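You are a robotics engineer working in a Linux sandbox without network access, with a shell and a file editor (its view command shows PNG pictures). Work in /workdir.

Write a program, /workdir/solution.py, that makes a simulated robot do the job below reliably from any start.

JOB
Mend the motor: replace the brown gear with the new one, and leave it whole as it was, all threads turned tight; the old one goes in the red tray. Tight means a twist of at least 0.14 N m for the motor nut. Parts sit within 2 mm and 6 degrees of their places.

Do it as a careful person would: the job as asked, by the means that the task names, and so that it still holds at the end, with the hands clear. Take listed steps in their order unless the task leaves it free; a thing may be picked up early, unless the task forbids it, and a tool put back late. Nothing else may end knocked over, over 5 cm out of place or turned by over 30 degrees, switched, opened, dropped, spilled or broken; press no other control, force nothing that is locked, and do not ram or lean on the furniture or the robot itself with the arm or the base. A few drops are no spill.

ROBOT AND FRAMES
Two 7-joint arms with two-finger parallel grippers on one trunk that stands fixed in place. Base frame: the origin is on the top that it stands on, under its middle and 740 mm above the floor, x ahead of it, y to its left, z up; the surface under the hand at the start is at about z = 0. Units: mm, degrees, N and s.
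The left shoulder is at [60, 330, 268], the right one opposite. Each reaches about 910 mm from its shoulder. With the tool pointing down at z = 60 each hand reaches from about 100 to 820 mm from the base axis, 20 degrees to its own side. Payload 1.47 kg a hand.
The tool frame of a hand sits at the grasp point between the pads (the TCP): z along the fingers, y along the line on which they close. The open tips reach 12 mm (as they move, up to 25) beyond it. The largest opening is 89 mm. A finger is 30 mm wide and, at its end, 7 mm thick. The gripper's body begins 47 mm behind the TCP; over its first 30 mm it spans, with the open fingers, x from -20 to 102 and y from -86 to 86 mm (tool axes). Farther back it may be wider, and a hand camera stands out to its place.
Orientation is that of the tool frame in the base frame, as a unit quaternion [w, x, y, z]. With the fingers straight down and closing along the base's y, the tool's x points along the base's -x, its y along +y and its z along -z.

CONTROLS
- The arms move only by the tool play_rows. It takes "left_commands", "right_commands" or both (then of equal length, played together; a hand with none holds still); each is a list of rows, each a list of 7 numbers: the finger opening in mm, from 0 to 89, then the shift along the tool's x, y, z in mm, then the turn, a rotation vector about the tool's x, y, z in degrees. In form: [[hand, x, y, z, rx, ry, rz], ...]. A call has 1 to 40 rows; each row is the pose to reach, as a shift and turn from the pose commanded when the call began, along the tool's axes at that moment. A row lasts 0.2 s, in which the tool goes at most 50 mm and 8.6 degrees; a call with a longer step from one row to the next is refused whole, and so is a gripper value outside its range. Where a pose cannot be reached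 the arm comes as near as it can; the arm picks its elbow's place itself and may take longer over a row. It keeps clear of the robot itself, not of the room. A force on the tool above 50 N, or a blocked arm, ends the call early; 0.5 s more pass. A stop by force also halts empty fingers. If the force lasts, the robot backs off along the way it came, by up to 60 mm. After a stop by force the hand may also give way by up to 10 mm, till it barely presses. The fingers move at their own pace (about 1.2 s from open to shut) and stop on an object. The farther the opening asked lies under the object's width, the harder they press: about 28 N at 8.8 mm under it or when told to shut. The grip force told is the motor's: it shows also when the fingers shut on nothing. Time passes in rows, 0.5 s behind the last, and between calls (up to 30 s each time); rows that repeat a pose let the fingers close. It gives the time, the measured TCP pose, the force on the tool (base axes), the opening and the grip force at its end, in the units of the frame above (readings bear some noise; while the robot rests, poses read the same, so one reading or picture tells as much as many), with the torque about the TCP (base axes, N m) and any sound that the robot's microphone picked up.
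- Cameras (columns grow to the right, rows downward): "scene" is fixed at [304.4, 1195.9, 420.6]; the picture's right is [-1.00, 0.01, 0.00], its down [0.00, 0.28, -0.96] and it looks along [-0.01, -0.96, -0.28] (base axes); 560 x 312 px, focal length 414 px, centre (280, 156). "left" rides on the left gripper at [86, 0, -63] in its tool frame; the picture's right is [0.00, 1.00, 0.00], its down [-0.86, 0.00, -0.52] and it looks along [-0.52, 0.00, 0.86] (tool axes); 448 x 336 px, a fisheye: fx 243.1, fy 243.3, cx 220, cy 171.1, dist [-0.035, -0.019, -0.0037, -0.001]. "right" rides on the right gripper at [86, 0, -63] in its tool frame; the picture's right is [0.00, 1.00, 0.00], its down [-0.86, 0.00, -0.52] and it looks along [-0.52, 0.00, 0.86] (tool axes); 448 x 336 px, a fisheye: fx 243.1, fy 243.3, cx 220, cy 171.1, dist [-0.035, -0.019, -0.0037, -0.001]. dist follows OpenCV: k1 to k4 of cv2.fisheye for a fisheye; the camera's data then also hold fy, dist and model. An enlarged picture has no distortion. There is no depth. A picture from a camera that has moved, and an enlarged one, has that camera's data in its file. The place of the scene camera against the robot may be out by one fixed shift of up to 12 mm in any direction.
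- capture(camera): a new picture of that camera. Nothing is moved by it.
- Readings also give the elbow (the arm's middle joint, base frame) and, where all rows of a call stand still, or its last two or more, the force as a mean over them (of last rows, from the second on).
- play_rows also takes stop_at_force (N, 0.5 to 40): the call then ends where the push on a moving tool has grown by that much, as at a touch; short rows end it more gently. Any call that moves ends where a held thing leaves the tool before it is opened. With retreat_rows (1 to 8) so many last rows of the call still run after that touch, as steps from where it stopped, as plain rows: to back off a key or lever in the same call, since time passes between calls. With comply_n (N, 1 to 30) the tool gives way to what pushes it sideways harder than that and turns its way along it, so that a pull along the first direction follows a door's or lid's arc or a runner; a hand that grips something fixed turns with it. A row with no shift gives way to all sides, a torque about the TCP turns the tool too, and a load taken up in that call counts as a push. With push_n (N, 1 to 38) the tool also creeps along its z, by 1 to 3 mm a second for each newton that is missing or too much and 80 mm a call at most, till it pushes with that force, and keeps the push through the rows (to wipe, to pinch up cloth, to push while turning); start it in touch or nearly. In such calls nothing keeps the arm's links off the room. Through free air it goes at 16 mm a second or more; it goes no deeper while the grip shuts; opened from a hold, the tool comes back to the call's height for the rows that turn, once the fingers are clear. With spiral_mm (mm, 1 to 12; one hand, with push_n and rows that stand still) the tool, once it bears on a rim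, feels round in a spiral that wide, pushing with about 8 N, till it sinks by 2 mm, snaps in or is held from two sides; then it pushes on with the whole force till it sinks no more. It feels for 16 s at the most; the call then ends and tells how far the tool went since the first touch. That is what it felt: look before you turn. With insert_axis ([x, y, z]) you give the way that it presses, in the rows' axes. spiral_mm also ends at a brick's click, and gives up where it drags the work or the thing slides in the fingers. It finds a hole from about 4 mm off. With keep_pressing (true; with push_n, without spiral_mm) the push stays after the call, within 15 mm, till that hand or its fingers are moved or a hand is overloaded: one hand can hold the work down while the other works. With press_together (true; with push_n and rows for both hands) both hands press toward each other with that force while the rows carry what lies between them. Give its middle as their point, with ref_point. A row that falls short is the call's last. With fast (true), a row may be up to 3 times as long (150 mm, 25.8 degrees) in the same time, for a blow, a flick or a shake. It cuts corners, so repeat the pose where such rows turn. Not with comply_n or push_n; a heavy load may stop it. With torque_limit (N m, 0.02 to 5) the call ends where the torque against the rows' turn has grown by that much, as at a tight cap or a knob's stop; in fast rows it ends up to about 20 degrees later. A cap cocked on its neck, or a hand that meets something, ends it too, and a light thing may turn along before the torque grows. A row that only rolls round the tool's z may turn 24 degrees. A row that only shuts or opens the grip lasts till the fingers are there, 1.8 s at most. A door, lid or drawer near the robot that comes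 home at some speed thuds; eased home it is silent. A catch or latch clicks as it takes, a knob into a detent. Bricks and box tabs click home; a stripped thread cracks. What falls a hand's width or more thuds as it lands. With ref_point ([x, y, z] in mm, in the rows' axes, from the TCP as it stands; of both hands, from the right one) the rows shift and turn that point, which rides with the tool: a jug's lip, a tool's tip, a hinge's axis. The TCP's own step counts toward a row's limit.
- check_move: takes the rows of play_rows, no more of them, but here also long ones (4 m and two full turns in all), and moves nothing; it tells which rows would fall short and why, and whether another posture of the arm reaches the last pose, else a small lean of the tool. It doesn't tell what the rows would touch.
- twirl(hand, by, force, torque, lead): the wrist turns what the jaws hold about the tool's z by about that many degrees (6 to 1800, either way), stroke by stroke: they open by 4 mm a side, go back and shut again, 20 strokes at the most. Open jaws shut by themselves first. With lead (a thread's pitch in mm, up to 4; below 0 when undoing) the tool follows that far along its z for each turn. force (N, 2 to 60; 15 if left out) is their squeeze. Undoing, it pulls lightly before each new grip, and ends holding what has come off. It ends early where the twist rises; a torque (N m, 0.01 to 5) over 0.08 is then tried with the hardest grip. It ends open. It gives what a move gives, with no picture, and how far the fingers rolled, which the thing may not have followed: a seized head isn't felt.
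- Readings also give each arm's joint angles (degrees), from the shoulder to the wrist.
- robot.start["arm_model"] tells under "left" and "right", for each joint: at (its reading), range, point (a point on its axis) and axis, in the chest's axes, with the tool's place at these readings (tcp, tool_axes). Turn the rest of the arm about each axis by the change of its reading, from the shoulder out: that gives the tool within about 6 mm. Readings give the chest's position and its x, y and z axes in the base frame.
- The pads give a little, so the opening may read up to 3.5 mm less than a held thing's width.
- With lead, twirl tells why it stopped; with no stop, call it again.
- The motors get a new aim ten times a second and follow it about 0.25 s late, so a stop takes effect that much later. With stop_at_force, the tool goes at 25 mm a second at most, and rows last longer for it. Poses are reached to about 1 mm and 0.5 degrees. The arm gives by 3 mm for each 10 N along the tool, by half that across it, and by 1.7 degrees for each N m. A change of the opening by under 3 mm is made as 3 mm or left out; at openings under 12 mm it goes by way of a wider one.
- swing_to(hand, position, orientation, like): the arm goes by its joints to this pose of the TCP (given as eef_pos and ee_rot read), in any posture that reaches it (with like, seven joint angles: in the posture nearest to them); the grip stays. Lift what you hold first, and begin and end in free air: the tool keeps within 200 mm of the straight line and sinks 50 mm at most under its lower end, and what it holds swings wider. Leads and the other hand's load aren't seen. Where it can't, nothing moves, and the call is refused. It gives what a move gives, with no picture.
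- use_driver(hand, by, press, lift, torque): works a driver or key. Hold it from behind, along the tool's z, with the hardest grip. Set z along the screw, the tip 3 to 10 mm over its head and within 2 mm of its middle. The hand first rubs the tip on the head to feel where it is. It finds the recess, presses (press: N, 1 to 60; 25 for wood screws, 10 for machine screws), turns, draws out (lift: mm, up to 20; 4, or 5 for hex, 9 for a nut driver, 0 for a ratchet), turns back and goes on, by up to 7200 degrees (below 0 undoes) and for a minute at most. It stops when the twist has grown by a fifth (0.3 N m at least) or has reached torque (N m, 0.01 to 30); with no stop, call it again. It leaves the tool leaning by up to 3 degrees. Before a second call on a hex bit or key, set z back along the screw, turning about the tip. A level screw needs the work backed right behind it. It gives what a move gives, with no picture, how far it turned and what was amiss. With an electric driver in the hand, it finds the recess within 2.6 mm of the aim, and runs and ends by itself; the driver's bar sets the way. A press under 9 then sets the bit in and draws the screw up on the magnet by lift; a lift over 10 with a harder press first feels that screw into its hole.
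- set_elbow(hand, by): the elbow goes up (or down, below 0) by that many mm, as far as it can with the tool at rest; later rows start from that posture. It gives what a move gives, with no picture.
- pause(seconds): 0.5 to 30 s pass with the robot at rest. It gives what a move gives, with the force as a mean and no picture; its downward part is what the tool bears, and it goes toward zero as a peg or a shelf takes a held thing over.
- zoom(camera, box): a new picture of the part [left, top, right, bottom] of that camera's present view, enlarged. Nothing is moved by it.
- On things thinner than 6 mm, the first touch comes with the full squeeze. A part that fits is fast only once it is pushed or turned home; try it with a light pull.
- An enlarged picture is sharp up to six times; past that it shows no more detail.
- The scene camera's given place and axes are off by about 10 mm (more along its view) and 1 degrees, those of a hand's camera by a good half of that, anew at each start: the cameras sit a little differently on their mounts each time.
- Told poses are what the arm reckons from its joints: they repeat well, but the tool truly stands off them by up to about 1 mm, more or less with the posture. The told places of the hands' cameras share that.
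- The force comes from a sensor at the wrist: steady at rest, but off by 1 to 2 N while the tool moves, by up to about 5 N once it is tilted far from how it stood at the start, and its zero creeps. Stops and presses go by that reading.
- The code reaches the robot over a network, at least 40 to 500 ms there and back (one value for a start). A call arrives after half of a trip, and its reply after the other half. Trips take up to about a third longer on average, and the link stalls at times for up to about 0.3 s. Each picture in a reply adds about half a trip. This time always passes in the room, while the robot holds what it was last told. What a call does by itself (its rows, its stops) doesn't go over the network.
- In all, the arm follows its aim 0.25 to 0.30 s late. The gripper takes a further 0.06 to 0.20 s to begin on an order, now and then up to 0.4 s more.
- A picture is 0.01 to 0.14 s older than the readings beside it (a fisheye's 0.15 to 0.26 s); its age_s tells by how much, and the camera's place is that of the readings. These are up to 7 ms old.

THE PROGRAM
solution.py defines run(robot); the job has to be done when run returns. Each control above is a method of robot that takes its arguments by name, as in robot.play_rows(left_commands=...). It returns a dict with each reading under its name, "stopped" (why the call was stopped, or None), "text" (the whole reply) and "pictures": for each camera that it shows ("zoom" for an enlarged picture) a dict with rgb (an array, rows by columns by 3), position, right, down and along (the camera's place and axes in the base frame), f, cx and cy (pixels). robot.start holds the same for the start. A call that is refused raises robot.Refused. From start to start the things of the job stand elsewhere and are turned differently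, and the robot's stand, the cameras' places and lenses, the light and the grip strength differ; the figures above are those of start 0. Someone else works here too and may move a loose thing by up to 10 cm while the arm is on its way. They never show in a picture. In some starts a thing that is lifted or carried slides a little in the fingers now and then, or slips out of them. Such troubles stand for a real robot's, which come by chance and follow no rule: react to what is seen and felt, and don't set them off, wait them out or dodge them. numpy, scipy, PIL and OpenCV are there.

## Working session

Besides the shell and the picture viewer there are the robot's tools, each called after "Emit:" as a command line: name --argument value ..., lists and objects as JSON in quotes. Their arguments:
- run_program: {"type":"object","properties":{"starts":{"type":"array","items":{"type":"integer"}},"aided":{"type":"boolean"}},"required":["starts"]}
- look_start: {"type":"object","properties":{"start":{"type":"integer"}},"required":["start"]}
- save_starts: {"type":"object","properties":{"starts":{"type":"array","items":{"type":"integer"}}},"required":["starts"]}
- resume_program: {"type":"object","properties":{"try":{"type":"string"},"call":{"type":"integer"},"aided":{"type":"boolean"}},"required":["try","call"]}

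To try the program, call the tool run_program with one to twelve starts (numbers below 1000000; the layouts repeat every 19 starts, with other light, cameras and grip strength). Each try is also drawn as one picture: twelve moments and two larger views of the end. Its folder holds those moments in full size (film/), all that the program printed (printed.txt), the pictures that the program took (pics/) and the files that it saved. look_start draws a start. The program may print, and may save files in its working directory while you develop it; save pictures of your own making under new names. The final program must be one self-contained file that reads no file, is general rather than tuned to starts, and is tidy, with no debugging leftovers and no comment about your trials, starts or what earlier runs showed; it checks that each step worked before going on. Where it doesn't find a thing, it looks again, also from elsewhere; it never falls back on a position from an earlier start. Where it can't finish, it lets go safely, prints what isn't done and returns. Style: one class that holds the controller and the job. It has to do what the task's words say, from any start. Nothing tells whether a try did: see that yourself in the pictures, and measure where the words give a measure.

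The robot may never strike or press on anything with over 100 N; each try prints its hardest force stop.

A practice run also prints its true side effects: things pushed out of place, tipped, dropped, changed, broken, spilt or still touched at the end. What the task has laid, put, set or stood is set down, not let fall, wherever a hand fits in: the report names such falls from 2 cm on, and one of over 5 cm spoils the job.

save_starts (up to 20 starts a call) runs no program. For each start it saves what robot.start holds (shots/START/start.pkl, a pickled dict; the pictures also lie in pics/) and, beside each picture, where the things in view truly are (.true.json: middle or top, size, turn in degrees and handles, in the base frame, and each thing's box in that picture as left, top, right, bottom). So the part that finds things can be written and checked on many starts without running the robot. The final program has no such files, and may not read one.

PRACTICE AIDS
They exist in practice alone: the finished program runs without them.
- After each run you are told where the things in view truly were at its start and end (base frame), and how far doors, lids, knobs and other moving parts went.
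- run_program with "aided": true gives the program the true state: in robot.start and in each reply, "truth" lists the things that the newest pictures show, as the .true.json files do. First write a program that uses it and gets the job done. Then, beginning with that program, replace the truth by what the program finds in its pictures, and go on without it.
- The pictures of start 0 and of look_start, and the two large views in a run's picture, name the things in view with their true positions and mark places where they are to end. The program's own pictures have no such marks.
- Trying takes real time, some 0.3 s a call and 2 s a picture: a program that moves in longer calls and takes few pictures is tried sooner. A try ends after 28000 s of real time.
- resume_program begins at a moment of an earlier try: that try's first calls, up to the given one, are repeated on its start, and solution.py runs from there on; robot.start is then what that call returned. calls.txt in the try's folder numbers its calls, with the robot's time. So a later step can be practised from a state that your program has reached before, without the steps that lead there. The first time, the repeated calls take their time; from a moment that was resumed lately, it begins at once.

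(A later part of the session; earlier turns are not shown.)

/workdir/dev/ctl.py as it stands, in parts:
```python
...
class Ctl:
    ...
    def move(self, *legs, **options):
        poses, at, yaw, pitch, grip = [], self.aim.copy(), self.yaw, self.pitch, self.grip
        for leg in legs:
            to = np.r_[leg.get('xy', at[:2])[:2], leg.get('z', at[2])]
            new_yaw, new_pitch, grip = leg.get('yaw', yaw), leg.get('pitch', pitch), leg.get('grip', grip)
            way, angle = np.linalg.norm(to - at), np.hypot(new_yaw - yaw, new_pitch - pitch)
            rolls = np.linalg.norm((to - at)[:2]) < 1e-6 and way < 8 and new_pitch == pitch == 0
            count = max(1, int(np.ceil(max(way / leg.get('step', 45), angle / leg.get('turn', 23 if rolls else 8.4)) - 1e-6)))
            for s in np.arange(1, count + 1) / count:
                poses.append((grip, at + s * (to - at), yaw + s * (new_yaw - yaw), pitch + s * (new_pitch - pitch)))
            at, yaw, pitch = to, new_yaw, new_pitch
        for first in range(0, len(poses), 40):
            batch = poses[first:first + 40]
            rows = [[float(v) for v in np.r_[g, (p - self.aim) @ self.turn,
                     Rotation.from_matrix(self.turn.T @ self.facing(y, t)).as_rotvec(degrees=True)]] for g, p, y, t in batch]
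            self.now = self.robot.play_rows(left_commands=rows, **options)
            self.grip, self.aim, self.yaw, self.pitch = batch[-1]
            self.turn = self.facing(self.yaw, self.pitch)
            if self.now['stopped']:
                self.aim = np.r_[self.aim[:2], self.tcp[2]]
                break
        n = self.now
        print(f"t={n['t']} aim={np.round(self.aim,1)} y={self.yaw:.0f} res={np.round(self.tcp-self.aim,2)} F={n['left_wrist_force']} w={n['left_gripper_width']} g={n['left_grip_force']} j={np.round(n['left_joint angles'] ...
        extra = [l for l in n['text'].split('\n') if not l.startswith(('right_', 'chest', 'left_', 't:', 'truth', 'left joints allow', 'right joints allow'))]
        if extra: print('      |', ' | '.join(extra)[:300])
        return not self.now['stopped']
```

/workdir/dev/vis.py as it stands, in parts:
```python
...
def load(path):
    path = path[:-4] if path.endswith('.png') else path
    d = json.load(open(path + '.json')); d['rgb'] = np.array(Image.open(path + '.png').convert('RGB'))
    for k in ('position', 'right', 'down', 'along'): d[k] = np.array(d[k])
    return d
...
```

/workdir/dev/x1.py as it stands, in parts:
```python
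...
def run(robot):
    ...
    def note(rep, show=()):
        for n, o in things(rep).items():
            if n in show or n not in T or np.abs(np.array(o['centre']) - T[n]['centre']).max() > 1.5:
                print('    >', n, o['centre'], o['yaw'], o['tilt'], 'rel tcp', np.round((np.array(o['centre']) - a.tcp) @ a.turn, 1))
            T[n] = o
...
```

Emit:
run_program --starts '[14,1,2,3]' --aided true

```text
start 14: the program crashed; ended at 23 s after 17 calls; force stops 0; side effects: none; picture: runs/016_start14/film.png
truly, at the start (base frame, mm): gear middle [416.0, 426.0, 26.0], turned -135.0 degrees; motor shell middle [227.0, 190.0, 83.0], turned -135.0 degrees; red axle washer middle [227.0, 190.0, 124.0], turned -135.0 degrees; motor nut middle [227.0, 190.0, 134.0], turned -135.0 degrees; red tray top [504.0, 479.0, 16.0], turned -135.0 degrees; hub motor leaflet middle [438.0, 44.0, 133.0], turned -136.0 degrees; motor parts board middle [373.0, 291.0, 10.0], turned -135.0 degrees; motor core middle [227.0, 190.0, 74.0], turned -135.0 degrees; red tray middle [504.0, 479.0, 24.0], turned -135.0 degrees
truly, at the end (base frame, mm): gear middle [416.0, 426.0, 26.0], turned -135.0 degrees; motor shell middle [227.0, 190.0, 83.0], turned -135.0 degrees; red axle washer middle [227.0, 190.0, 124.0], turned -135.0 degrees; motor nut middle [227.0, 190.0, 134.0], turned -135.0 degrees; red tray top [504.0, 479.0, 16.0], turned -135.0 degrees; red tray middle [504.0, 479.0, 24.0], turned -135.0 degrees; motor parts board middle [373.0, 291.0, 10.0], turned -135.0 degrees; motor core middle [227.0, 190.0, 74.0], turned -135.0 degrees; hub motor leaflet middle [438.0, 44.0, 133.0], turned -136.0 degrees; red lead middle [747.0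, 180.0, 3.0]
swing 6.3 [339.5 330.2 339.7] [-18.3, -40.1, 12.2, 132.1, 7.8, 87.3, 36.0]
t=8.7 aim=[227. 190. 250.] y=-135 res=[-0.4  0.4  0.3] F=[0.3, -0.1, 0.3] w=88.8 g=0.0 j=[-5, -65, 29, 153, 26, 89, 53] 
t=10.8 aim=[187. 150. 190.] y=-135 res=[-0.3  0.2  0. ] F=[0.2, -0.2, 0.4] w=88.8 g=0.1 j=[4, -71, 41, 161, 38, 86, 62] 
t=12.5 aim=[227. 190. 175.] y=-135 res=[ 0.  -0.3 -0.3] F=[-0.1, -0.3, 0.1] w=88.8 g=0.0 j=[-3, -66, 38, 164, 35, 79, 52] 
t=15.3 aim=[227. 190. 175.] y=-285 res=[-0.3  0.2 -0.6] F=[0.1, -0.1, 0.3] w=88.8 g=0.0 j=[33, -54, 7, 167, 6, 67, -71] 
t=17.8 aim=[247. 230. 200.] y=-205 res=[0.2 0.2 0. ] F=[0.1, -0.3, 0.2] w=88.8 g=0.0 j=[8, -59, 17, 163, 15, 75, -12] 
t=20.0 aim=[247. 230. 220.] y=-135 res=[-0.3  0.4  0.1] F=[0.2, -0.4, 0.4] w=88.8 g=0.1 j=[-11, -65, 29, 159, 26, 84, 44] 
t=22.6 aim=[416. 426. 111.] y=-135 res=[-0.3  0.   0.1] F=[0.1, -0.4, 0.3] w=54.8 g=0.1 j=[-33, -9, 18, 147, 4, 41, 27] 
Traceback (most recent call last):
  File "solution.py", line 97, in run
    a.move(dict(xy=G, grip=55), dict(z=G[2] + 85)); note(robot.capture(camera='left'))
                                                    ~~~~^^^^^^^^^^^^^^^^^^^^^^^^^^^^^^
  File "solution.py", line 71, in note
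    print('    >', n, o['centre'], o['yaw'], o['tilt'], 'rel tcp', np.round((np.array(o['centre']) - a.tcp) @ a.turn, 1))
                                   ~^^^^^^^
KeyError: 'yaw'

start 1: the program crashed; ended at 22 s after 17 calls; force stops 0; side effects: none; picture: runs/016_start1/film.png
truly, at the start (base frame, mm): gear middle [416.0, 426.0, 26.0], turned -135.0 degrees; motor shell middle [227.0, 190.0, 83.0], turned -135.0 degrees; red axle washer middle [227.0, 190.0, 124.0], turned -135.0 degrees; motor nut middle [227.0, 190.0, 134.0], turned -135.0 degrees; red tray top [504.0, 479.0, 16.0], turned -135.0 degrees; hub motor leaflet middle [441.0, 59.0, 133.0], turned -134.0 degrees; red tray middle [504.0, 479.0, 24.0], turned -135.0 degrees; motor core middle [227.0, 190.0, 74.0], turned -135.0 degrees; motor parts board middle [373.0, 291.0, 10.0], turned -135.0 degrees
truly, at the end (base frame, mm): gear middle [416.0, 426.0, 26.0], turned -135.0 degrees; motor shell middle [227.0, 190.0, 83.0], turned -135.0 degrees; red axle washer middle [227.0, 190.0, 124.0], turned -135.0 degrees; motor nut middle [227.0, 190.0, 134.0], turned -135.0 degrees; red tray top [504.0, 479.0, 16.0], turned -135.0 degrees; red tray middle [504.0, 479.0, 24.0], turned -135.0 degrees; motor parts board middle [373.0, 291.0, 10.0], turned -135.0 degrees; motor core middle [227.0, 190.0, 74.0], turned -135.0 degrees; hub motor leaflet middle [441.0, 59.0, 133.0], turned -134.0 degrees; red lead middle [747.0, 180.0, 3.0]
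swing 5.1 [339.3 329.6 340.1] [-18.4, -40.3, 12.4, 132.1, 7.9, 87.3, 35.7]
t=7.6 aim=[227. 190. 250.] y=-135 res=[-0.3  0.5 -0.2] F=[0.1, 0.1, 0.1] w=89.0 g=0.2 j=[-5, -65, 30, 153, 26, 89, 53] 
t=9.7 aim=[187. 150. 190.] y=-135 res=[ 0.3  0.1 -0.6] F=[-0.2, 0.3, 0.5] w=89.0 g=0.1 j=[4, -71, 41, 161, 38, 86, 61] 
t=11.4 aim=[227. 190. 175.] y=-135 res=[ 0.3  0.5 -0.5] F=[-0.4, 0.0, -0.1] w=89.0 g=0.0 j=[-3, -66, 37, 164, 35, 79, 52] 
t=14.1 aim=[227. 190. 175.] y=-285 res=[-0.2  0.2 -0.5] F=[-0.1, 0.0, 0.0] w=89.0 g=0.1 j=[33, -53, 7, 166, 6, 67, -70] 
t=16.6 aim=[247. 230. 200.] y=-205 res=[ 0.2 -0.2 -0.1] F=[0.6, -0.1, 0.2] w=89.0 g=0.1 j=[9, -58, 16, 163, 14, 75, -12] 
t=18.9 aim=[247. 230. 220.] y=-135 res=[-0.1 -0.2 -0.1] F=[0.1, 0.1, -0.2] w=89.0 g=0.0 j=[-11, -65, 29, 159, 26, 84, 44] 
t=21.6 aim=[416. 426. 111.] y=-135 res=[-0.7  0.7 -0.7] F=[-0.3, -0.2, -0.5] w=54.7 g=0.0 j=[-34, -9, 18, 147, 4, 41, 26] 
Traceback (most recent call last):
  File "solution.py", line 97, in run
    a.move(dict(xy=G, grip=55), dict(z=G[2] + 85)); note(robot.capture(camera='left'))
                                                    ~~~~^^^^^^^^^^^^^^^^^^^^^^^^^^^^^^
  File "solution.py", line 71, in note
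    print('    >', n, o['centre'], o['yaw'], o['tilt'], 'rel tcp', np.round((np.array(o['centre']) - a.tcp) @ a.turn, 1))
                                   ~^^^^^^^
KeyError: 'yaw'

start 2: the program crashed; ended at 24 s after 17 calls; force stops 0; side effects: none; picture: runs/016_start2/film.png
truly, at the start (base frame, mm): gear middle [416.0, 426.0, 26.0], turned -135.0 degrees; motor shell middle [227.0, 190.0, 83.0], turned -135.0 degrees; red axle washer middle [227.0, 190.0, 124.0], turned -135.0 degrees; motor nut middle [227.0, 190.0, 134.0], turned -135.0 degrees; red tray top [504.0, 479.0, 16.0], turned -135.0 degrees; hub motor leaflet middle [435.0, 57.0, 133.0], turned -135.0 degrees; red tray middle [504.0, 479.0, 24.0], turned -135.0 degrees; motor core middle [227.0, 190.0, 74.0], turned -135.0 degrees
truly, at the end (base frame, mm): gear middle [416.0, 426.0, 26.0], turned -135.0 degrees; motor shell middle [227.0, 190.0, 83.0], turned -135.0 degrees; red axle washer middle [227.0, 190.0, 124.0], turned -135.0 degrees; motor nut middle [227.0, 190.0, 134.0], turned -135.0 degrees; red tray top [504.0, 479.0, 16.0], turned -135.0 degrees; red tray middle [504.0, 479.0, 24.0], turned -135.0 degrees; motor parts board middle [373.0, 291.0, 10.0], turned -135.0 degrees; motor core middle [227.0, 190.0, 74.0], turned -135.0 degrees; hub motor leaflet middle [435.0, 57.0, 133.0], turned -135.0 degrees; red lead middle [747.0, 180.0, 3.0]
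swing 5.3 [340.4 329.9 340.1] [-17.6, -39.7, 11.7, 131.8, 7.6, 87.4, 36.0]
    > motor parts board [373.0, 291.0, 10.0] -135.0 0 rel tcp [ -4.5  50.6 330.1]
t=8.0 aim=[227. 190. 250.] y=-135 res=[-0.2  0.  -0.5] F=[0.2, 0.3, -0.3] w=88.8 g=0.1 j=[-4, -65, 29, 153, 26, 89, 53] 
t=10.4 aim=[187. 150. 190.] y=-135 res=[-0.1  0.4 -0.3] F=[0.0, 0.4, -0.2] w=88.8 g=0.0 j=[4, -71, 40, 161, 38, 85, 61] 
t=12.4 aim=[227. 190. 175.] y=-135 res=[-0.5  0.1  0. ] F=[0.1, 0.0, 0.0] w=88.8 g=0.0 j=[-3, -66, 37, 164, 35, 79, 52] 
t=15.3 aim=[227. 190. 175.] y=-285 res=[-0.3  0.3 -0.3] F=[0.2, 0.0, -0.1] w=88.8 g=0.1 j=[33, -54, 7, 166, 6, 67, -71] 
t=18.2 aim=[247. 230. 200.] y=-205 res=[-0.3  0.   0. ] F=[0.3, 0.0, -0.3] w=88.8 g=0.0 j=[8, -58, 17, 163, 15, 75, -12] 
t=20.8 aim=[247. 230. 220.] y=-135 res=[-0.4  0.1 -0.2] F=[-0.1, 0.2, 0.0] w=88.8 g=0.1 j=[-11, -65, 28, 159, 26, 84, 44] 
t=23.6 aim=[416. 426. 111.] y=-135 res=[ 0.2 -0.1  0.3] F=[0.3, 0.0, -0.2] w=54.8 g=0.0 j=[-34, -9, 19, 147, 4, 41, 26] 
Traceback (most recent call last):
  File "solution.py", line 97, in run
    a.move(dict(xy=G, grip=55), dict(z=G[2] + 85)); note(robot.capture(camera='left'))
                                                    ~~~~^^^^^^^^^^^^^^^^^^^^^^^^^^^^^^
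  File "solution.py", line 71, in note
    print('    >', n, o['centre'], o['yaw'], o['tilt'], 'rel tcp', np.round((np.array(o['centre']) - a.tcp) @ a.turn, 1))
                                   ~^^^^^^^
KeyError: 'yaw'

start 3: the program crashed; ended at 19 s after 17 calls; force stops 0; side effects: none; picture: runs/016_start3/film.png
truly, at the start (base frame, mm): gear middle [416.0, 426.0, 26.0], turned -135.0 degrees; motor shell middle [227.0, 190.0, 83.0], turned -135.0 degrees; red axle washer middle [227.0, 190.0, 124.0], turned -135.0 degrees; motor nut middle [227.0, 190.0, 134.0], turned -135.0 degrees; red tray top [504.0, 479.0, 16.0], turned -135.0 degrees; hub motor leaflet middle [446.0, 43.0, 133.0], turned -134.0 degrees; red tray middle [504.0, 479.0, 24.0], turned -135.0 degrees; motor parts board middle [373.0, 291.0, 10.0], turned -135.0 degrees; motor core middle [227.0, 190.0, 74.0], turned -135.0 degrees
truly, at the end (base frame, mm): gear middle [416.0, 426.0, 26.0], turned -135.0 degrees; motor shell middle [227.0, 190.0, 83.0], turned -135.0 degrees; red axle washer middle [227.0, 190.0, 124.0], turned -135.0 degrees; motor nut middle [227.0, 190.0, 134.0], turned -135.0 degrees; red tray top [504.0, 479.0, 16.0], turned -135.0 degrees; red tray middle [504.0, 479.0, 24.0], turned -135.0 degrees; motor parts board middle [373.0, 291.0, 10.0], turned -135.0 degrees; motor core middle [227.0, 190.0, 74.0], turned -135.0 degrees; hub motor leaflet middle [446.0, 43.0, 133.0], turned -134.0 degrees; red lead middle [747.0, 180.0, 3.0]
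swing 5.1 [339.8 330.  339.7] [-18.3, -40.1, 12.3, 132.0, 7.7, 87.3, 35.6]
t=7.0 aim=[227. 190. 250.] y=-135 res=[-0.2  0.  -0.7] F=[0.0, 0.4, -0.4] w=88.8 g=0.0 j=[-4, -65, 30, 153, 26, 89, 53] 
t=8.4 aim=[187. 150. 190.] y=-135 res=[-0.4  0.7 -0.2] F=[0.2, 0.2, -0.5] w=88.8 g=0.1 j=[4, -71, 41, 161, 38, 86, 61] 
t=9.7 aim=[227. 190. 175.] y=-135 res=[ 0.   0.3 -0.2] F=[0.2, 0.2, -0.7] w=88.8 g=0.1 j=[-2, -65, 37, 164, 34, 78, 52] 
t=12.0 aim=[227. 190. 175.] y=-285 res=[-0.1  0.1 -0.3] F=[0.2, -0.3, -0.3] w=88.8 g=0.0 j=[33, -54, 7, 166, 6, 67, -71] 
t=14.0 aim=[247. 230. 200.] y=-205 res=[-0.1  0.7 -0.2] F=[0.1, -0.1, -1.0] w=88.8 g=0.0 j=[8, -59, 17, 163, 15, 75, -11] 
t=15.9 aim=[247. 230. 220.] y=-135 res=[-0.1  0.2  0.7] F=[-0.2, -0.3, -0.3] w=88.8 g=0.0 j=[-11, -65, 29, 159, 26, 84, 44] 
t=18.4 aim=[416. 426. 111.] y=-135 res=[ 0.4  0.2 -0.5] F=[0.3, -0.1, -0.7] w=54.8 g=0.1 j=[-33, -8, 18, 147, 4, 41, 27] 
    > blue plug [844.0, 411.0, 6.0] 45.0 90 rel tcp [291.6 313.1 104.5]
Traceback (most recent call last):
  File "solution.py", line 97, in run
    a.move(dict(xy=G, grip=55), dict(z=G[2] + 85)); note(robot.capture(camera='left'))
                                                    ~~~~^^^^^^^^^^^^^^^^^^^^^^^^^^^^^^
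  File "solution.py", line 71, in note
    print('    >', n, o['centre'], o['yaw'], o['tilt'], 'rel tcp', np.round((np.array(o['centre']) - a.tcp) @ a.turn, 1))
                                   ~^^^^^^^
KeyError: 'yaw'
```

```bash
cd /workdir; python3 - <<'E'
s=open('dev/x1.py').read()
s=s.replace("o['yaw'], o['tilt']","o.get('yaw'), o.get('tilt')").replace("if n in show or n not in T or np.abs","if n in show or n in T and np.abs")
open('dev/x1.py','w').write(s)
s=open('dev/ctl.py').read()
s=s.replace("""        print(f"t={n['t']} aim={np.round(self.aim,1)} y={self.yaw:.0f} res={np.round(self.tcp-self.aim,2)} F={n['left_wrist_force']} w={n['left_gripper_width']} g={n['left_grip_force']} j={np.round(n['left_joint angles']).astype(int).tolist()} {n['stopped'] or ''}")""",
"""        if self.grip < 50 or n['stopped']: print(f"t={n['t']} z={self.aim[2]:.0f} res={np.round(self.tcp-self.aim,1).tolist()} Fz={n['left_wrist_force'][2]} w={n['left_gripper_width']} g={n['left_grip_force']} {n['stopped'] or ''}")""")
open('dev/ctl.py','w').write(s)
E
cat dev/ctl.py dev/x1.py > solution.py; python3 -c "
import pickle
s=pickle.load(open('shots/14/start.pkl','rb')); print(s['arm_model']['left']['range'])"
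```

```text
[[-175.0, 175.0], [-116.0, 118.0], [-175.0, 175.0], [-3.0, 181.0], [-175.0, 175.0], [-95.0, 178.0], [-175.0, 175.0]]
```

Emit:
run_program --starts '[4,5,6,7,8,9]' --aided true

```text
start 4: the program ran to its end; ended at 65 s after 40 calls; force stops 0; side effects: none; picture: runs/017_start4/film.png
truly, at the start (base frame, mm): gear middle [451.0, 532.0, 26.0], turned -135.0 degrees; motor shell middle [262.0, 296.0, 83.0], turned -135.0 degrees; red axle washer middle [262.0, 296.0, 124.0], turned -135.0 degrees; motor nut middle [262.0, 296.0, 134.0], turned -135.0 degrees; red tray top [539.0, 585.0, 16.0], turned -135.0 degrees; hub motor leaflet middle [412.0, 98.0, 133.0], turned -135.0 degrees; motor parts board middle [409.0, 398.0, 10.0], turned -135.0 degrees; red tray middle [539.0, 585.0, 24.0], turned -135.0 degrees; motor core middle [262.0, 296.0, 74.0], turned -135.0 degrees
truly, at the end (base frame, mm): gear middle [451.0, 533.0, 26.0], turned -135.0 degrees; motor shell middle [262.0, 296.0, 83.0], turned -135.0 degrees; red axle washer middle [262.0, 296.0, 124.0], turned -135.0 degrees; motor nut middle [262.0, 296.0, 134.0], turned -135.0 degrees; red tray top [539.0, 585.0, 16.0], turned -135.0 degrees; red tray middle [539.0, 585.0, 24.0], turned -135.0 degrees; motor parts board middle [409.0, 398.0, 10.0], turned -135.0 degrees; motor core middle [262.0, 296.0, 74.0], turned -135.0 degrees; purple plug middle [775.0, 413.0, 6.0], turned 45.0 degrees; hub motor leaflet middle [412.0, 98.0, 133.0], turned -135.0 degrees; red lead middle [782.0, 286.0, 3.0]
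swing 5.9 [339.5 330.3 339.8] [-18.3, -40.1, 12.0, 132.1, 8.0, 87.3, 35.6]
    > gear [451.0, 532.0, 26.0] -135.0 0 rel tcp [-0.3  0.1 84.9]
t=30.9 z=46 res=[0.2, -0.2, 0.1] Fz=0.3 w=38.0 g=27.8 
    > gear [451.0, 532.0, 26.0] -135.0 0 rel tcp [ 0.  -0.3 20.6]
t=34.0 z=180 res=[-0.3, -0.1, 0.8] Fz=-0.3 w=38.0 g=28.1 
    > gear [451.0, 532.0, 159.0] -135.0 0 rel tcp [ 0.3  0.1 21.8]
t=37.2 z=120 res=[0.1, -0.6, -0.4] Fz=-0.3 w=38.0 g=28.3 
    > gear [332.0, 366.0, 100.0] -135.0 0 rel tcp [ 0.4 -0.5 19.6]
t=40.4 z=180 res=[-0.4, 1.2, -0.5] Fz=-0.3 w=38.0 g=28.3 
    > gear [451.0, 533.0, 159.0] -135.0 0 rel tcp [ 0.1  0.4 20.5]
t=43.4 z=120 res=[-0.7, 0.2, 0.0] Fz=-0.1 w=38.0 g=27.5 
    > gear [331.0, 366.0, 100.0] -135.0 0 rel tcp [-0.4 -0.1 20. ]
t=47.2 z=180 res=[0.0, -0.7, 0.1] Fz=-0.2 w=38.0 g=27.9 
    > gear [450.0, 531.0, 159.0] -135.0 0 rel tcp [-0.9 -0.5 21.1]
t=51.1 z=120 res=[0.4, -0.1, -0.2] Fz=-0.4 w=38.0 g=27.8 
    > gear [332.0, 366.0, 100.0] -135.0 0 rel tcp [-0.2 -0.4 19.8]
t=55.0 z=180 res=[-0.1, -0.7, 0.3] Fz=-0.5 w=38.0 g=27.6 
    > gear [450.0, 531.0, 159.0] -135.0 0 rel tcp [-0.8 -0.4 21.3]
t=59.1 z=66 res=[0.4, 0.4, 0.2] Fz=0.0 w=38.0 g=27.6 
t=62.6 z=47 res=[0.6, 0.5, 0.0] Fz=0.5 w=38.0 g=28.2 stopped in row 13 (left hand): the force on the tool changed by as much as was asked; the commanded pose now lies on the row's line, as far along as the tool got
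      | stopped in row 13 (left hand): the force on the tool changed by as much as was asked; the commanded pose now lies on the row's line, as far along as the tool got

start 5: the program ran to its end; ended at 64 s after 40 calls; force stops 0; side effects: none; picture: runs/017_start5/film.png
truly, at the start (base frame, mm): gear middle [486.0, 426.0, 26.0], turned -135.0 degrees; motor shell middle [298.0, 190.0, 83.0], turned -135.0 degrees; red axle washer middle [298.0, 190.0, 124.0], turned -135.0 degrees; motor nut middle [298.0, 190.0, 134.0], turned -135.0 degrees; red tray top [575.0, 479.0, 16.0], turned -135.0 degrees; hub motor leaflet middle [501.0, 34.0, 133.0], turned -135.0 degrees; motor core middle [298.0, 190.0, 74.0], turned -135.0 degrees; red tray middle [575.0, 479.0, 24.0], turned -135.0 degrees
truly, at the end (base frame, mm): gear middle [486.0, 427.0, 26.0], turned -135.0 degrees; motor shell middle [298.0, 190.0, 83.0], turned -135.0 degrees; red axle washer middle [298.0, 190.0, 124.0], turned -135.0 degrees; motor nut middle [298.0, 190.0, 134.0], turned -135.0 degrees; red tray top [575.0, 479.0, 16.0], turned -135.0 degrees; red tray middle [575.0, 479.0, 24.0], turned -135.0 degrees; motor parts board middle [444.0, 292.0, 10.0], turned -135.0 degrees; motor core middle [298.0, 190.0, 74.0], turned -135.0 degrees; purple plug middle [810.0, 307.0, 6.0], turned 45.0 degrees; hub motor leaflet middle [501.0, 34.0, 133.0], turned -135.0 degrees; red lead middle [818.0, 180.0, 3.0]
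swing 6.0 [340.1 329.6 339.7] [-18.3, -39.9, 12.2, 131.9, 7.9, 87.4, 35.8]
    > gear [486.0, 426.0, 26.0] -135.0 0 rel tcp [-0.6 -0.3 84.8]
t=30.7 z=46 res=[0.4, 0.1, -0.1] Fz=0.2 w=38.1 g=28.2 
    > gear [486.0, 426.0, 26.0] -135.0 0 rel tcp [-0.4 -0.2 20.4]
t=33.7 z=180 res=[-0.7, -0.3, -0.1] Fz=-0.4 w=38.1 g=28.0 
    > gear [485.0, 426.0, 159.0] -135.0 0 rel tcp [ 0.  -0.4 20.9]
t=36.7 z=120 res=[-0.4, 0.2, 0.2] Fz=-0.3 w=38.1 g=27.5 
    > gear [367.0, 260.0, 100.0] -135.0 0 rel tcp [-0.6 -0.3 20.2]
t=39.7 z=180 res=[0.5, 0.6, 0.2] Fz=-0.2 w=38.1 g=28.0 
    > gear [485.0, 426.0, 160.0] -135.0 0 rel tcp [-1.5 -0.6 20.2]
t=43.0 z=120 res=[0.0, 0.0, -0.4] Fz=-0.6 w=38.1 g=28.3 
    > gear [368.0, 260.0, 99.0] -135.0 0 rel tcp [ 0.   0.  20.6]
t=46.8 z=180 res=[-0.3, -0.7, 0.4] Fz=-0.5 w=38.1 g=28.3 
    > gear [485.0, 425.0, 160.0] -135.0 0 rel tcp [-0.7 -0.3 20.4]
t=50.6 z=120 res=[1.0, 0.6, 0.8] Fz=-0.4 w=38.1 g=28.0 
    > gear [368.0, 261.0, 100.0] -135.0 0 rel tcp [-0.4 -1.  20.8]
t=54.3 z=180 res=[0.1, -0.4, -0.1] Fz=-0.5 w=38.1 g=28.1 
    > gear [485.0, 425.0, 160.0] -135.0 0 rel tcp [-1.2 -0.4 19.9]
t=58.3 z=66 res=[0.6, 0.1, 0.0] Fz=-0.5 w=38.1 g=27.8 
t=61.8 z=46 res=[1.0, 0.3, 0.0] Fz=0.3 w=38.1 g=27.9 stopped in row 13 (left hand): the force on the tool changed by as much as was asked; the commanded pose now lies on the row's line, as far along as the tool got
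      | stopped in row 13 (left hand): the force on the tool changed by as much as was asked; the commanded pose now lies on the row's line, as far along as the tool got

start 6: the program ran to its end; ended at 46 s after 40 calls; force stops 0; side effects: none; picture: runs/017_start6/film.png
truly, at the start (base frame, mm): gear middle [451.0, 532.0, 26.0], turned -135.0 degrees; motor shell middle [262.0, 296.0, 83.0], turned -135.0 degrees; red axle washer middle [262.0, 296.0, 124.0], turned -135.0 degrees; motor nut middle [262.0, 296.0, 134.0], turned -135.0 degrees; red tray top [539.0, 585.0, 16.0], turned -135.0 degrees; hub motor leaflet middle [486.0, 171.0, 133.0], turned -135.0 degrees; motor parts board middle [409.0, 398.0, 10.0], turned -135.0 degrees; motor core middle [262.0, 296.0, 74.0], turned -135.0 degrees; red tray middle [539.0, 585.0, 24.0], turned -135.0 degrees
truly, at the end (base frame, mm): gear middle [451.0, 533.0, 26.0], turned -135.0 degrees; motor shell middle [262.0, 296.0, 83.0], turned -135.0 degrees; red axle washer middle [262.0, 296.0, 124.0], turned -135.0 degrees; motor nut middle [262.0, 296.0, 134.0], turned -135.0 degrees; red tray top [539.0, 585.0, 16.0], turned -135.0 degrees; red tray middle [539.0, 585.0, 24.0], turned -135.0 degrees; motor parts board middle [409.0, 398.0, 10.0], turned -135.0 degrees; motor core middle [262.0, 296.0, 74.0], turned -135.0 degrees; hub motor leaflet middle [486.0, 171.0, 133.0], turned -135.0 degrees; purple plug middle [775.0, 413.0, 6.0], turned 45.0 degrees; red lead middle [782.0, 286.0, 3.0]
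swing 5.4 [339.9 329.6 340.2] [-18.2, -39.8, 12.3, 131.8, 7.6, 87.6, 36.0]
    > gear [451.0, 532.0, 26.0] -135.0 0 rel tcp [-0.9  0.5 85.3]
t=20.7 z=46 res=[0.2, -0.2, 0.2] Fz=0.5 w=38.3 g=27.6 
    > gear [450.0, 532.0, 26.0] -135.0 0 rel tcp [-0.7 -1.  20.7]
t=22.7 z=180 res=[-0.5, -0.1, -0.4] Fz=-0.4 w=38.3 g=28.1 
    > gear [450.0, 532.0, 159.0] -135.0 0 rel tcp [-0.3 -0.4 20.6]
t=24.8 z=120 res=[-0.1, -0.1, 0.5] Fz=-0.3 w=38.3 g=27.6 
    > gear [332.0, 365.0, 100.0] -135.0 0 rel tcp [-0.6  0.7 20.5]
t=27.6 z=180 res=[0.1, -0.8, -0.3] Fz=-0.3 w=38.3 g=27.7 
    > gear [450.0, 531.0, 159.0] -135.0 0 rel tcp [-0.9 -0.6 20.7]
t=30.4 z=120 res=[0.5, -0.3, -0.2] Fz=-0.2 w=38.3 g=27.8 
    > gear [332.0, 365.0, 99.0] -135.0 0 rel tcp [-0.8  0.1 20.8]
t=33.2 z=180 res=[-0.4, -0.5, 0.2] Fz=-0.1 w=38.3 g=27.8 
    > gear [450.0, 531.0, 160.0] -135.0 0 rel tcp [-0.8 -0.1 20.2]
t=36.1 z=120 res=[-0.2, 0.0, 0.0] Fz=-0.3 w=38.3 g=27.7 
    > gear [332.0, 365.0, 99.0] -135.0 0 rel tcp [-0.6  0.8 21. ]
t=38.9 z=180 res=[0.2, -0.4, 0.1] Fz=-0.6 w=38.3 g=28.1 
    > gear [450.0, 531.0, 160.0] -135.0 0 rel tcp [-1.3 -0.4 20.1]
t=41.4 z=66 res=[0.3, -0.3, 0.5] Fz=-0.4 w=38.3 g=27.7 
t=44.5 z=46 res=[0.9, 0.3, 0.0] Fz=0.4 w=38.3 g=28.3 stopped in row 13 (left hand): the force on the tool changed by as much as was asked; the commanded pose now lies on the row's line, as far along as the tool got
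      | stopped in row 13 (left hand): the force on the tool changed by as much as was asked; the commanded pose now lies on the row's line, as far along as the tool got

start 7: the program ran to its end; ended at 54 s after 40 calls; force stops 0; side effects: none; picture: runs/017_start7/film.png
truly, at the start (base frame, mm): gear middle [451.0, 532.0, 26.0], turned -135.0 degrees; motor shell middle [262.0, 296.0, 83.0], turned -135.0 degrees; red axle washer middle [262.0, 296.0, 124.0], turned -135.0 degrees; motor nut middle [262.0, 296.0, 134.0], turned -135.0 degrees; red tray top [539.0, 585.0, 16.0], turned -135.0 degrees; motor parts board middle [409.0, 398.0, 10.0], turned -135.0 degrees; hub motor leaflet middle [471.0, 155.0, 133.0], turned -135.0 degrees; red tray middle [539.0, 585.0, 24.0], turned -135.0 degrees; motor core middle [262.0, 296.0, 74.0], turned -135.0 degrees
truly, at the end (base frame, mm): gear middle [452.0, 532.0, 26.0], turned -135.0 degrees; motor shell middle [262.0, 296.0, 83.0], turned -135.0 degrees; red axle washer middle [262.0, 296.0, 124.0], turned -135.0 degrees; motor nut middle [262.0, 296.0, 134.0], turned -135.0 degrees; red tray top [539.0, 585.0, 16.0], turned -135.0 degrees; red tray middle [539.0, 585.0, 24.0], turned -135.0 degrees; motor parts board middle [409.0, 398.0, 10.0], turned -135.0 degrees; motor core middle [262.0, 296.0, 74.0], turned -135.0 degrees; purple plug middle [775.0, 413.0, 6.0], turned 45.0 degrees; hub motor leaflet middle [471.0, 155.0, 133.0], turned -135.0 degrees; red lead middle [782.0, 286.0, 3.0]
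swing 5.9 [339.9 329.7 340.2] [-18.7, -40.1, 12.5, 131.9, 8.0, 87.4, 35.7]
    > gear [451.0, 532.0, 26.0] -135.0 0 rel tcp [-0.6  0.2 85.2]
t=25.9 z=46 res=[0.0, 0.2, 0.1] Fz=0.5 w=38.1 g=27.0 
    > gear [451.0, 532.0, 26.0] -135.0 0 rel tcp [-0.1  0.1 20.6]
t=28.4 z=180 res=[-0.4, -0.1, -0.1] Fz=-0.2 w=38.1 g=27.9 
    > gear [451.0, 532.0, 159.0] -135.0 0 rel tcp [ 0.4  0.2 20.9]
t=30.8 z=120 res=[-0.1, 0.0, 0.2] Fz=-0.1 w=38.1 g=26.9 
    > gear [331.0, 366.0, 99.0] -135.0 0 rel tcp [-0.6 -0.6 21.2]
t=34.1 z=180 res=[-0.2, -0.5, 0.1] Fz=-0.3 w=38.1 g=27.3 
    > gear [451.0, 531.0, 159.0] -135.0 0 rel tcp [-0.2  0.5 21.1]
t=37.4 z=120 res=[0.4, 0.2, 0.2] Fz=0.1 w=38.1 g=26.5 
    > gear [332.0, 366.0, 99.0] -135.0 0 rel tcp [-0.4 -0.1 21.2]
t=40.6 z=180 res=[-0.7, -0.9, 0.3] Fz=0.0 w=38.1 g=26.6 
    > gear [451.0, 531.0, 159.0] -135.0 0 rel tcp [ 0.4  0.6 21.3]
t=43.9 z=120 res=[0.7, 0.2, -0.1] Fz=0.0 w=38.1 g=27.1 
    > gear [333.0, 366.0, 99.0] -135.0 0 rel tcp [ 0.1  0.4 20.9]
t=46.3 z=180 res=[0.0, 1.6, -0.7] Fz=-0.1 w=38.1 g=26.7 
    > gear [451.0, 533.0, 159.0] -135.0 0 rel tcp [-0.4  0.4 20.3]
t=48.9 z=66 res=[0.0, 0.5, -0.5] Fz=0.1 w=38.1 g=26.6 
t=52.1 z=47 res=[0.9, 0.5, 0.0] Fz=0.6 w=38.1 g=26.8 stopped in row 13 (left hand): the force on the tool changed by as much as was asked; the commanded pose now lies on the row's line, as far along as the tool got
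      | stopped in row 13 (left hand): the force on the tool changed by as much as was asked; the commanded pose now lies on the row's line, as far along as the tool got

start 8: the program ran to its end; ended at 54 s after 40 calls; force stops 0; side effects: none; picture: runs/017_start8/film.png
truly, at the start (base frame, mm): gear middle [416.0, 426.0, 26.0], turned -135.0 degrees; motor shell middle [227.0, 190.0, 83.0], turned -135.0 degrees; red axle washer middle [227.0, 190.0, 124.0], turned -135.0 degrees; motor nut middle [227.0, 190.0, 134.0], turned -135.0 degrees; red tray top [504.0, 479.0, 16.0], turned -135.0 degrees; hub motor leaflet middle [435.0, 38.0, 133.0], turned -137.0 degrees; red tray middle [504.0, 479.0, 24.0], turned -135.0 degrees; motor core middle [227.0, 190.0, 74.0], turned -135.0 degrees; motor parts board middle [373.0, 291.0, 10.0], turned -135.0 degrees
truly, at the end (base frame, mm): gear middle [416.0, 426.0, 26.0], turned -135.0 degrees; motor shell middle [227.0, 190.0, 83.0], turned -135.0 degrees; red axle washer middle [227.0, 190.0, 124.0], turned -135.0 degrees; motor nut middle [227.0, 190.0, 134.0], turned -135.0 degrees; red tray top [504.0, 479.0, 16.0], turned -135.0 degrees; red tray middle [504.0, 479.0, 24.0], turned -135.0 degrees; motor parts board middle [373.0, 291.0, 10.0], turned -135.0 degrees; motor core middle [227.0, 190.0, 74.0], turned -135.0 degrees; purple plug middle [740.0, 307.0, 6.0], turned 45.0 degrees; hub motor leaflet middle [435.0, 38.0, 133.0], turned -137.0 degrees; purple plug middle [769.0, 337.0, 6.0], turned 45.0 degrees; red lead middle [747.0, 180.0, 3.0]
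swing 5.8 [339.8 330.2 340. ] [-18.3, -40.1, 12.2, 132.1, 7.8, 87.3, 35.7]
    > gear [416.0, 426.0, 26.0] -135.0 0 rel tcp [-0.6  0.3 84.7]
t=26.2 z=46 res=[0.4, -0.2, -0.2] Fz=0.3 w=38.0 g=26.9 
    > gear [416.0, 426.0, 26.0] -135.0 0 rel tcp [-0.1 -0.4 20.3]
t=28.7 z=180 res=[-0.3, -0.2, 0.2] Fz=-0.8 w=38.0 g=26.9 
    > gear [415.0, 426.0, 160.0] -135.0 0 rel tcp [-0.4 -0.6 20.2]
t=31.2 z=120 res=[-0.4, 0.1, 0.0] Fz=-0.4 w=38.0 g=27.1 
    > gear [296.0, 260.0, 100.0] -135.0 0 rel tcp [-0.5 -0.4 20. ]
t=33.8 z=180 res=[-0.1, 0.4, -0.4] Fz=-0.2 w=38.0 g=27.0 
    > gear [415.0, 426.0, 159.0] -135.0 0 rel tcp [-0.9 -0.4 20.6]
t=36.3 z=120 res=[-0.1, 0.2, 0.0] Fz=-0.3 w=38.0 g=26.9 
    > gear [296.0, 260.0, 100.0] -135.0 0 rel tcp [-0.8 -0.5 20. ]
t=39.7 z=180 res=[-0.2, -0.1, -0.2] Fz=-0.4 w=38.0 g=26.7 
    > gear [415.0, 426.0, 160.0] -135.0 0 rel tcp [-0.5 -0.6 19.8]
t=42.5 z=120 res=[-1.0, -0.3, 0.5] Fz=-0.2 w=38.0 g=27.2 
    > gear [296.0, 260.0, 100.0] -135.0 0 rel tcp [ 0.2 -0.2 20.5]
t=45.0 z=180 res=[0.8, 0.2, 0.2] Fz=-0.3 w=38.0 g=27.3 
    > gear [416.0, 426.0, 160.0] -135.0 0 rel tcp [-0.7 -0.4 20.2]
    > purple plug [769.0, 337.0, 6.0] 45.0 90 rel tcp [186.  312.1 174.2]
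t=48.2 z=66 res=[0.6, 0.5, 0.0] Fz=-0.3 w=38.0 g=27.4 
t=51.5 z=46 res=[0.5, 0.6, 0.0] Fz=0.4 w=38.0 g=26.9 stopped in row 13 (left hand): the force on the tool changed by as much as was asked; the commanded pose now lies on the row's line, as far along as the tool got
      | stopped in row 13 (left hand): the force on the tool changed by as much as was asked; the commanded pose now lies on the row's line, as far along as the tool got

start 9: the program ran to its end; ended at 49 s after 40 calls; force stops 0; side effects: none; picture: runs/017_start9/film.png
truly, at the start (base frame, mm): gear middle [416.0, 426.0, 26.0], turned -135.0 degrees; motor shell middle [227.0, 190.0, 83.0], turned -135.0 degrees; red axle washer middle [227.0, 190.0, 124.0], turned -135.0 degrees; motor nut middle [227.0, 190.0, 134.0], turned -135.0 degrees; red tray top [504.0, 479.0, 16.0], turned -135.0 degrees; hub motor leaflet middle [436.0, 53.0, 133.0], turned -135.0 degrees; motor core middle [227.0, 190.0, 74.0], turned -135.0 degrees; motor parts board middle [373.0, 291.0, 10.0], turned -135.0 degrees; red tray middle [504.0, 479.0, 24.0], turned -135.0 degrees
truly, at the end (base frame, mm): gear middle [416.0, 427.0, 26.0], turned -135.0 degrees; motor shell middle [227.0, 190.0, 83.0], turned -135.0 degrees; red axle washer middle [227.0, 190.0, 124.0], turned -135.0 degrees; motor nut middle [227.0, 190.0, 134.0], turned -135.0 degrees; red tray top [504.0, 479.0, 16.0], turned -135.0 degrees; red tray middle [504.0, 479.0, 24.0], turned -135.0 degrees; motor parts board middle [373.0, 291.0, 10.0], turned -135.0 degrees; motor core middle [227.0, 190.0, 74.0], turned -135.0 degrees; hub motor leaflet middle [436.0, 53.0, 133.0], turned -135.0 degrees; red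 lead middle [747.0, 180.0, 3.0]
swing 5.8 [339.9 329.9 339.6] [-18.7, -40.0, 12.5, 132.0, 8.0, 87.4, 35.6]
    > gear [416.0, 426.0, 26.0] -135.0 0 rel tcp [-0.3  0.3 84.7]
t=23.2 z=46 res=[-0.2, -0.3, -0.2] Fz=0.1 w=37.9 g=27.9 
    > gear [416.0, 426.0, 26.0] -135.0 0 rel tcp [ 0.4 -0.1 20.3]
t=25.5 z=180 res=[-0.7, -0.2, 0.5] Fz=-1.0 w=37.9 g=27.5 
    > gear [416.0, 426.0, 160.0] -135.0 0 rel tcp [ 0.6  0.4 20.5]
t=27.7 z=120 res=[-0.3, -0.2, -0.3] Fz=-0.3 w=37.9 g=27.6 
    > gear [297.0, 260.0, 99.0] -135.0 0 rel tcp [ 0.4  0.1 20.7]
t=29.9 z=180 res=[-0.2, 0.3, 0.0] Fz=-0.4 w=37.9 g=27.6 
    > gear [416.0, 426.0, 160.0] -135.0 0 rel tcp [-0.1  0.4 20. ]
t=32.2 z=120 res=[-0.7, 0.3, -0.5] Fz=-0.7 w=37.9 g=27.5 
    > gear [296.0, 260.0, 99.0] -135.0 0 rel tcp [-0.4 -0.  20.5]
t=35.2 z=180 res=[0.2, -0.7, 0.4] Fz=-0.7 w=37.9 g=28.1 
    > gear [416.0, 425.0, 160.0] -135.0 0 rel tcp [-0.4  0.1 20.4]
t=38.2 z=120 res=[0.3, -0.4, 0.2] Fz=-0.5 w=37.9 g=28.5 
    > gear [297.0, 260.0, 100.0] -135.0 0 rel tcp [ 0.1 -0.5 20.2]
t=41.2 z=180 res=[-0.1, -0.9, 0.0] Fz=-0.7 w=37.9 g=27.7 
    > gear [416.0, 425.0, 160.0] -135.0 0 rel tcp [ 0.   0.1 20. ]
t=44.0 z=66 res=[0.1, 0.3, 0.0] Fz=-0.4 w=37.9 g=28.0 
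t=47.1 z=47 res=[0.2, 0.7, 0.0] Fz=0.1 w=37.9 g=28.1 stopped in row 12 (left hand): the force on the tool changed by as much as was asked; the commanded pose now lies on the row's line, as far along as the tool got
      | stopped in row 12 (left hand): the force on the tool changed by as much as was asked; the commanded pose now lies on the row's line, as far along as the tool got
```

```bash
cd /workdir; python3 - <<'E'
s=open('dev/x1.py').read()
s=s.replace("""            if n in show or n in T and np.abs(np.array(o['centre']) - T[n]['centre']).max() > 1.5:""",
"""            rel = (np.array(o['centre']) - a.tcp) @ a.turn
            if n == 'gear' and a.grip == 0: odd = np.abs(rel - [0, 0, 20.5]).max() > 2 or o['tilt'] > 1 or abs(o['yaw'] + 135) > 1.5
            else: odd = 'plug' not in n and n in T and np.abs(np.array(o['centre']) - T[n]['centre']).max() > 1.5
            if odd:""").replace("print('    >', n,","print('    >', rep['t'] if 't' in rep else '', n,")
open('dev/x1.py','w').write(s)
s=open('dev/ctl.py').read()
s=s.replace("if self.grip < 50 or n['stopped']: print","if (self.grip < 5 and abs(n['left_gripper_width'] - 38) > 1) or (n['stopped'] and not options): print").replace("if extra: print","if extra and not options: print")
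open('dev/ctl.py','w').write(s)
E
cat dev/ctl.py dev/x1.py > solution.py
```

```text
(no output)
```

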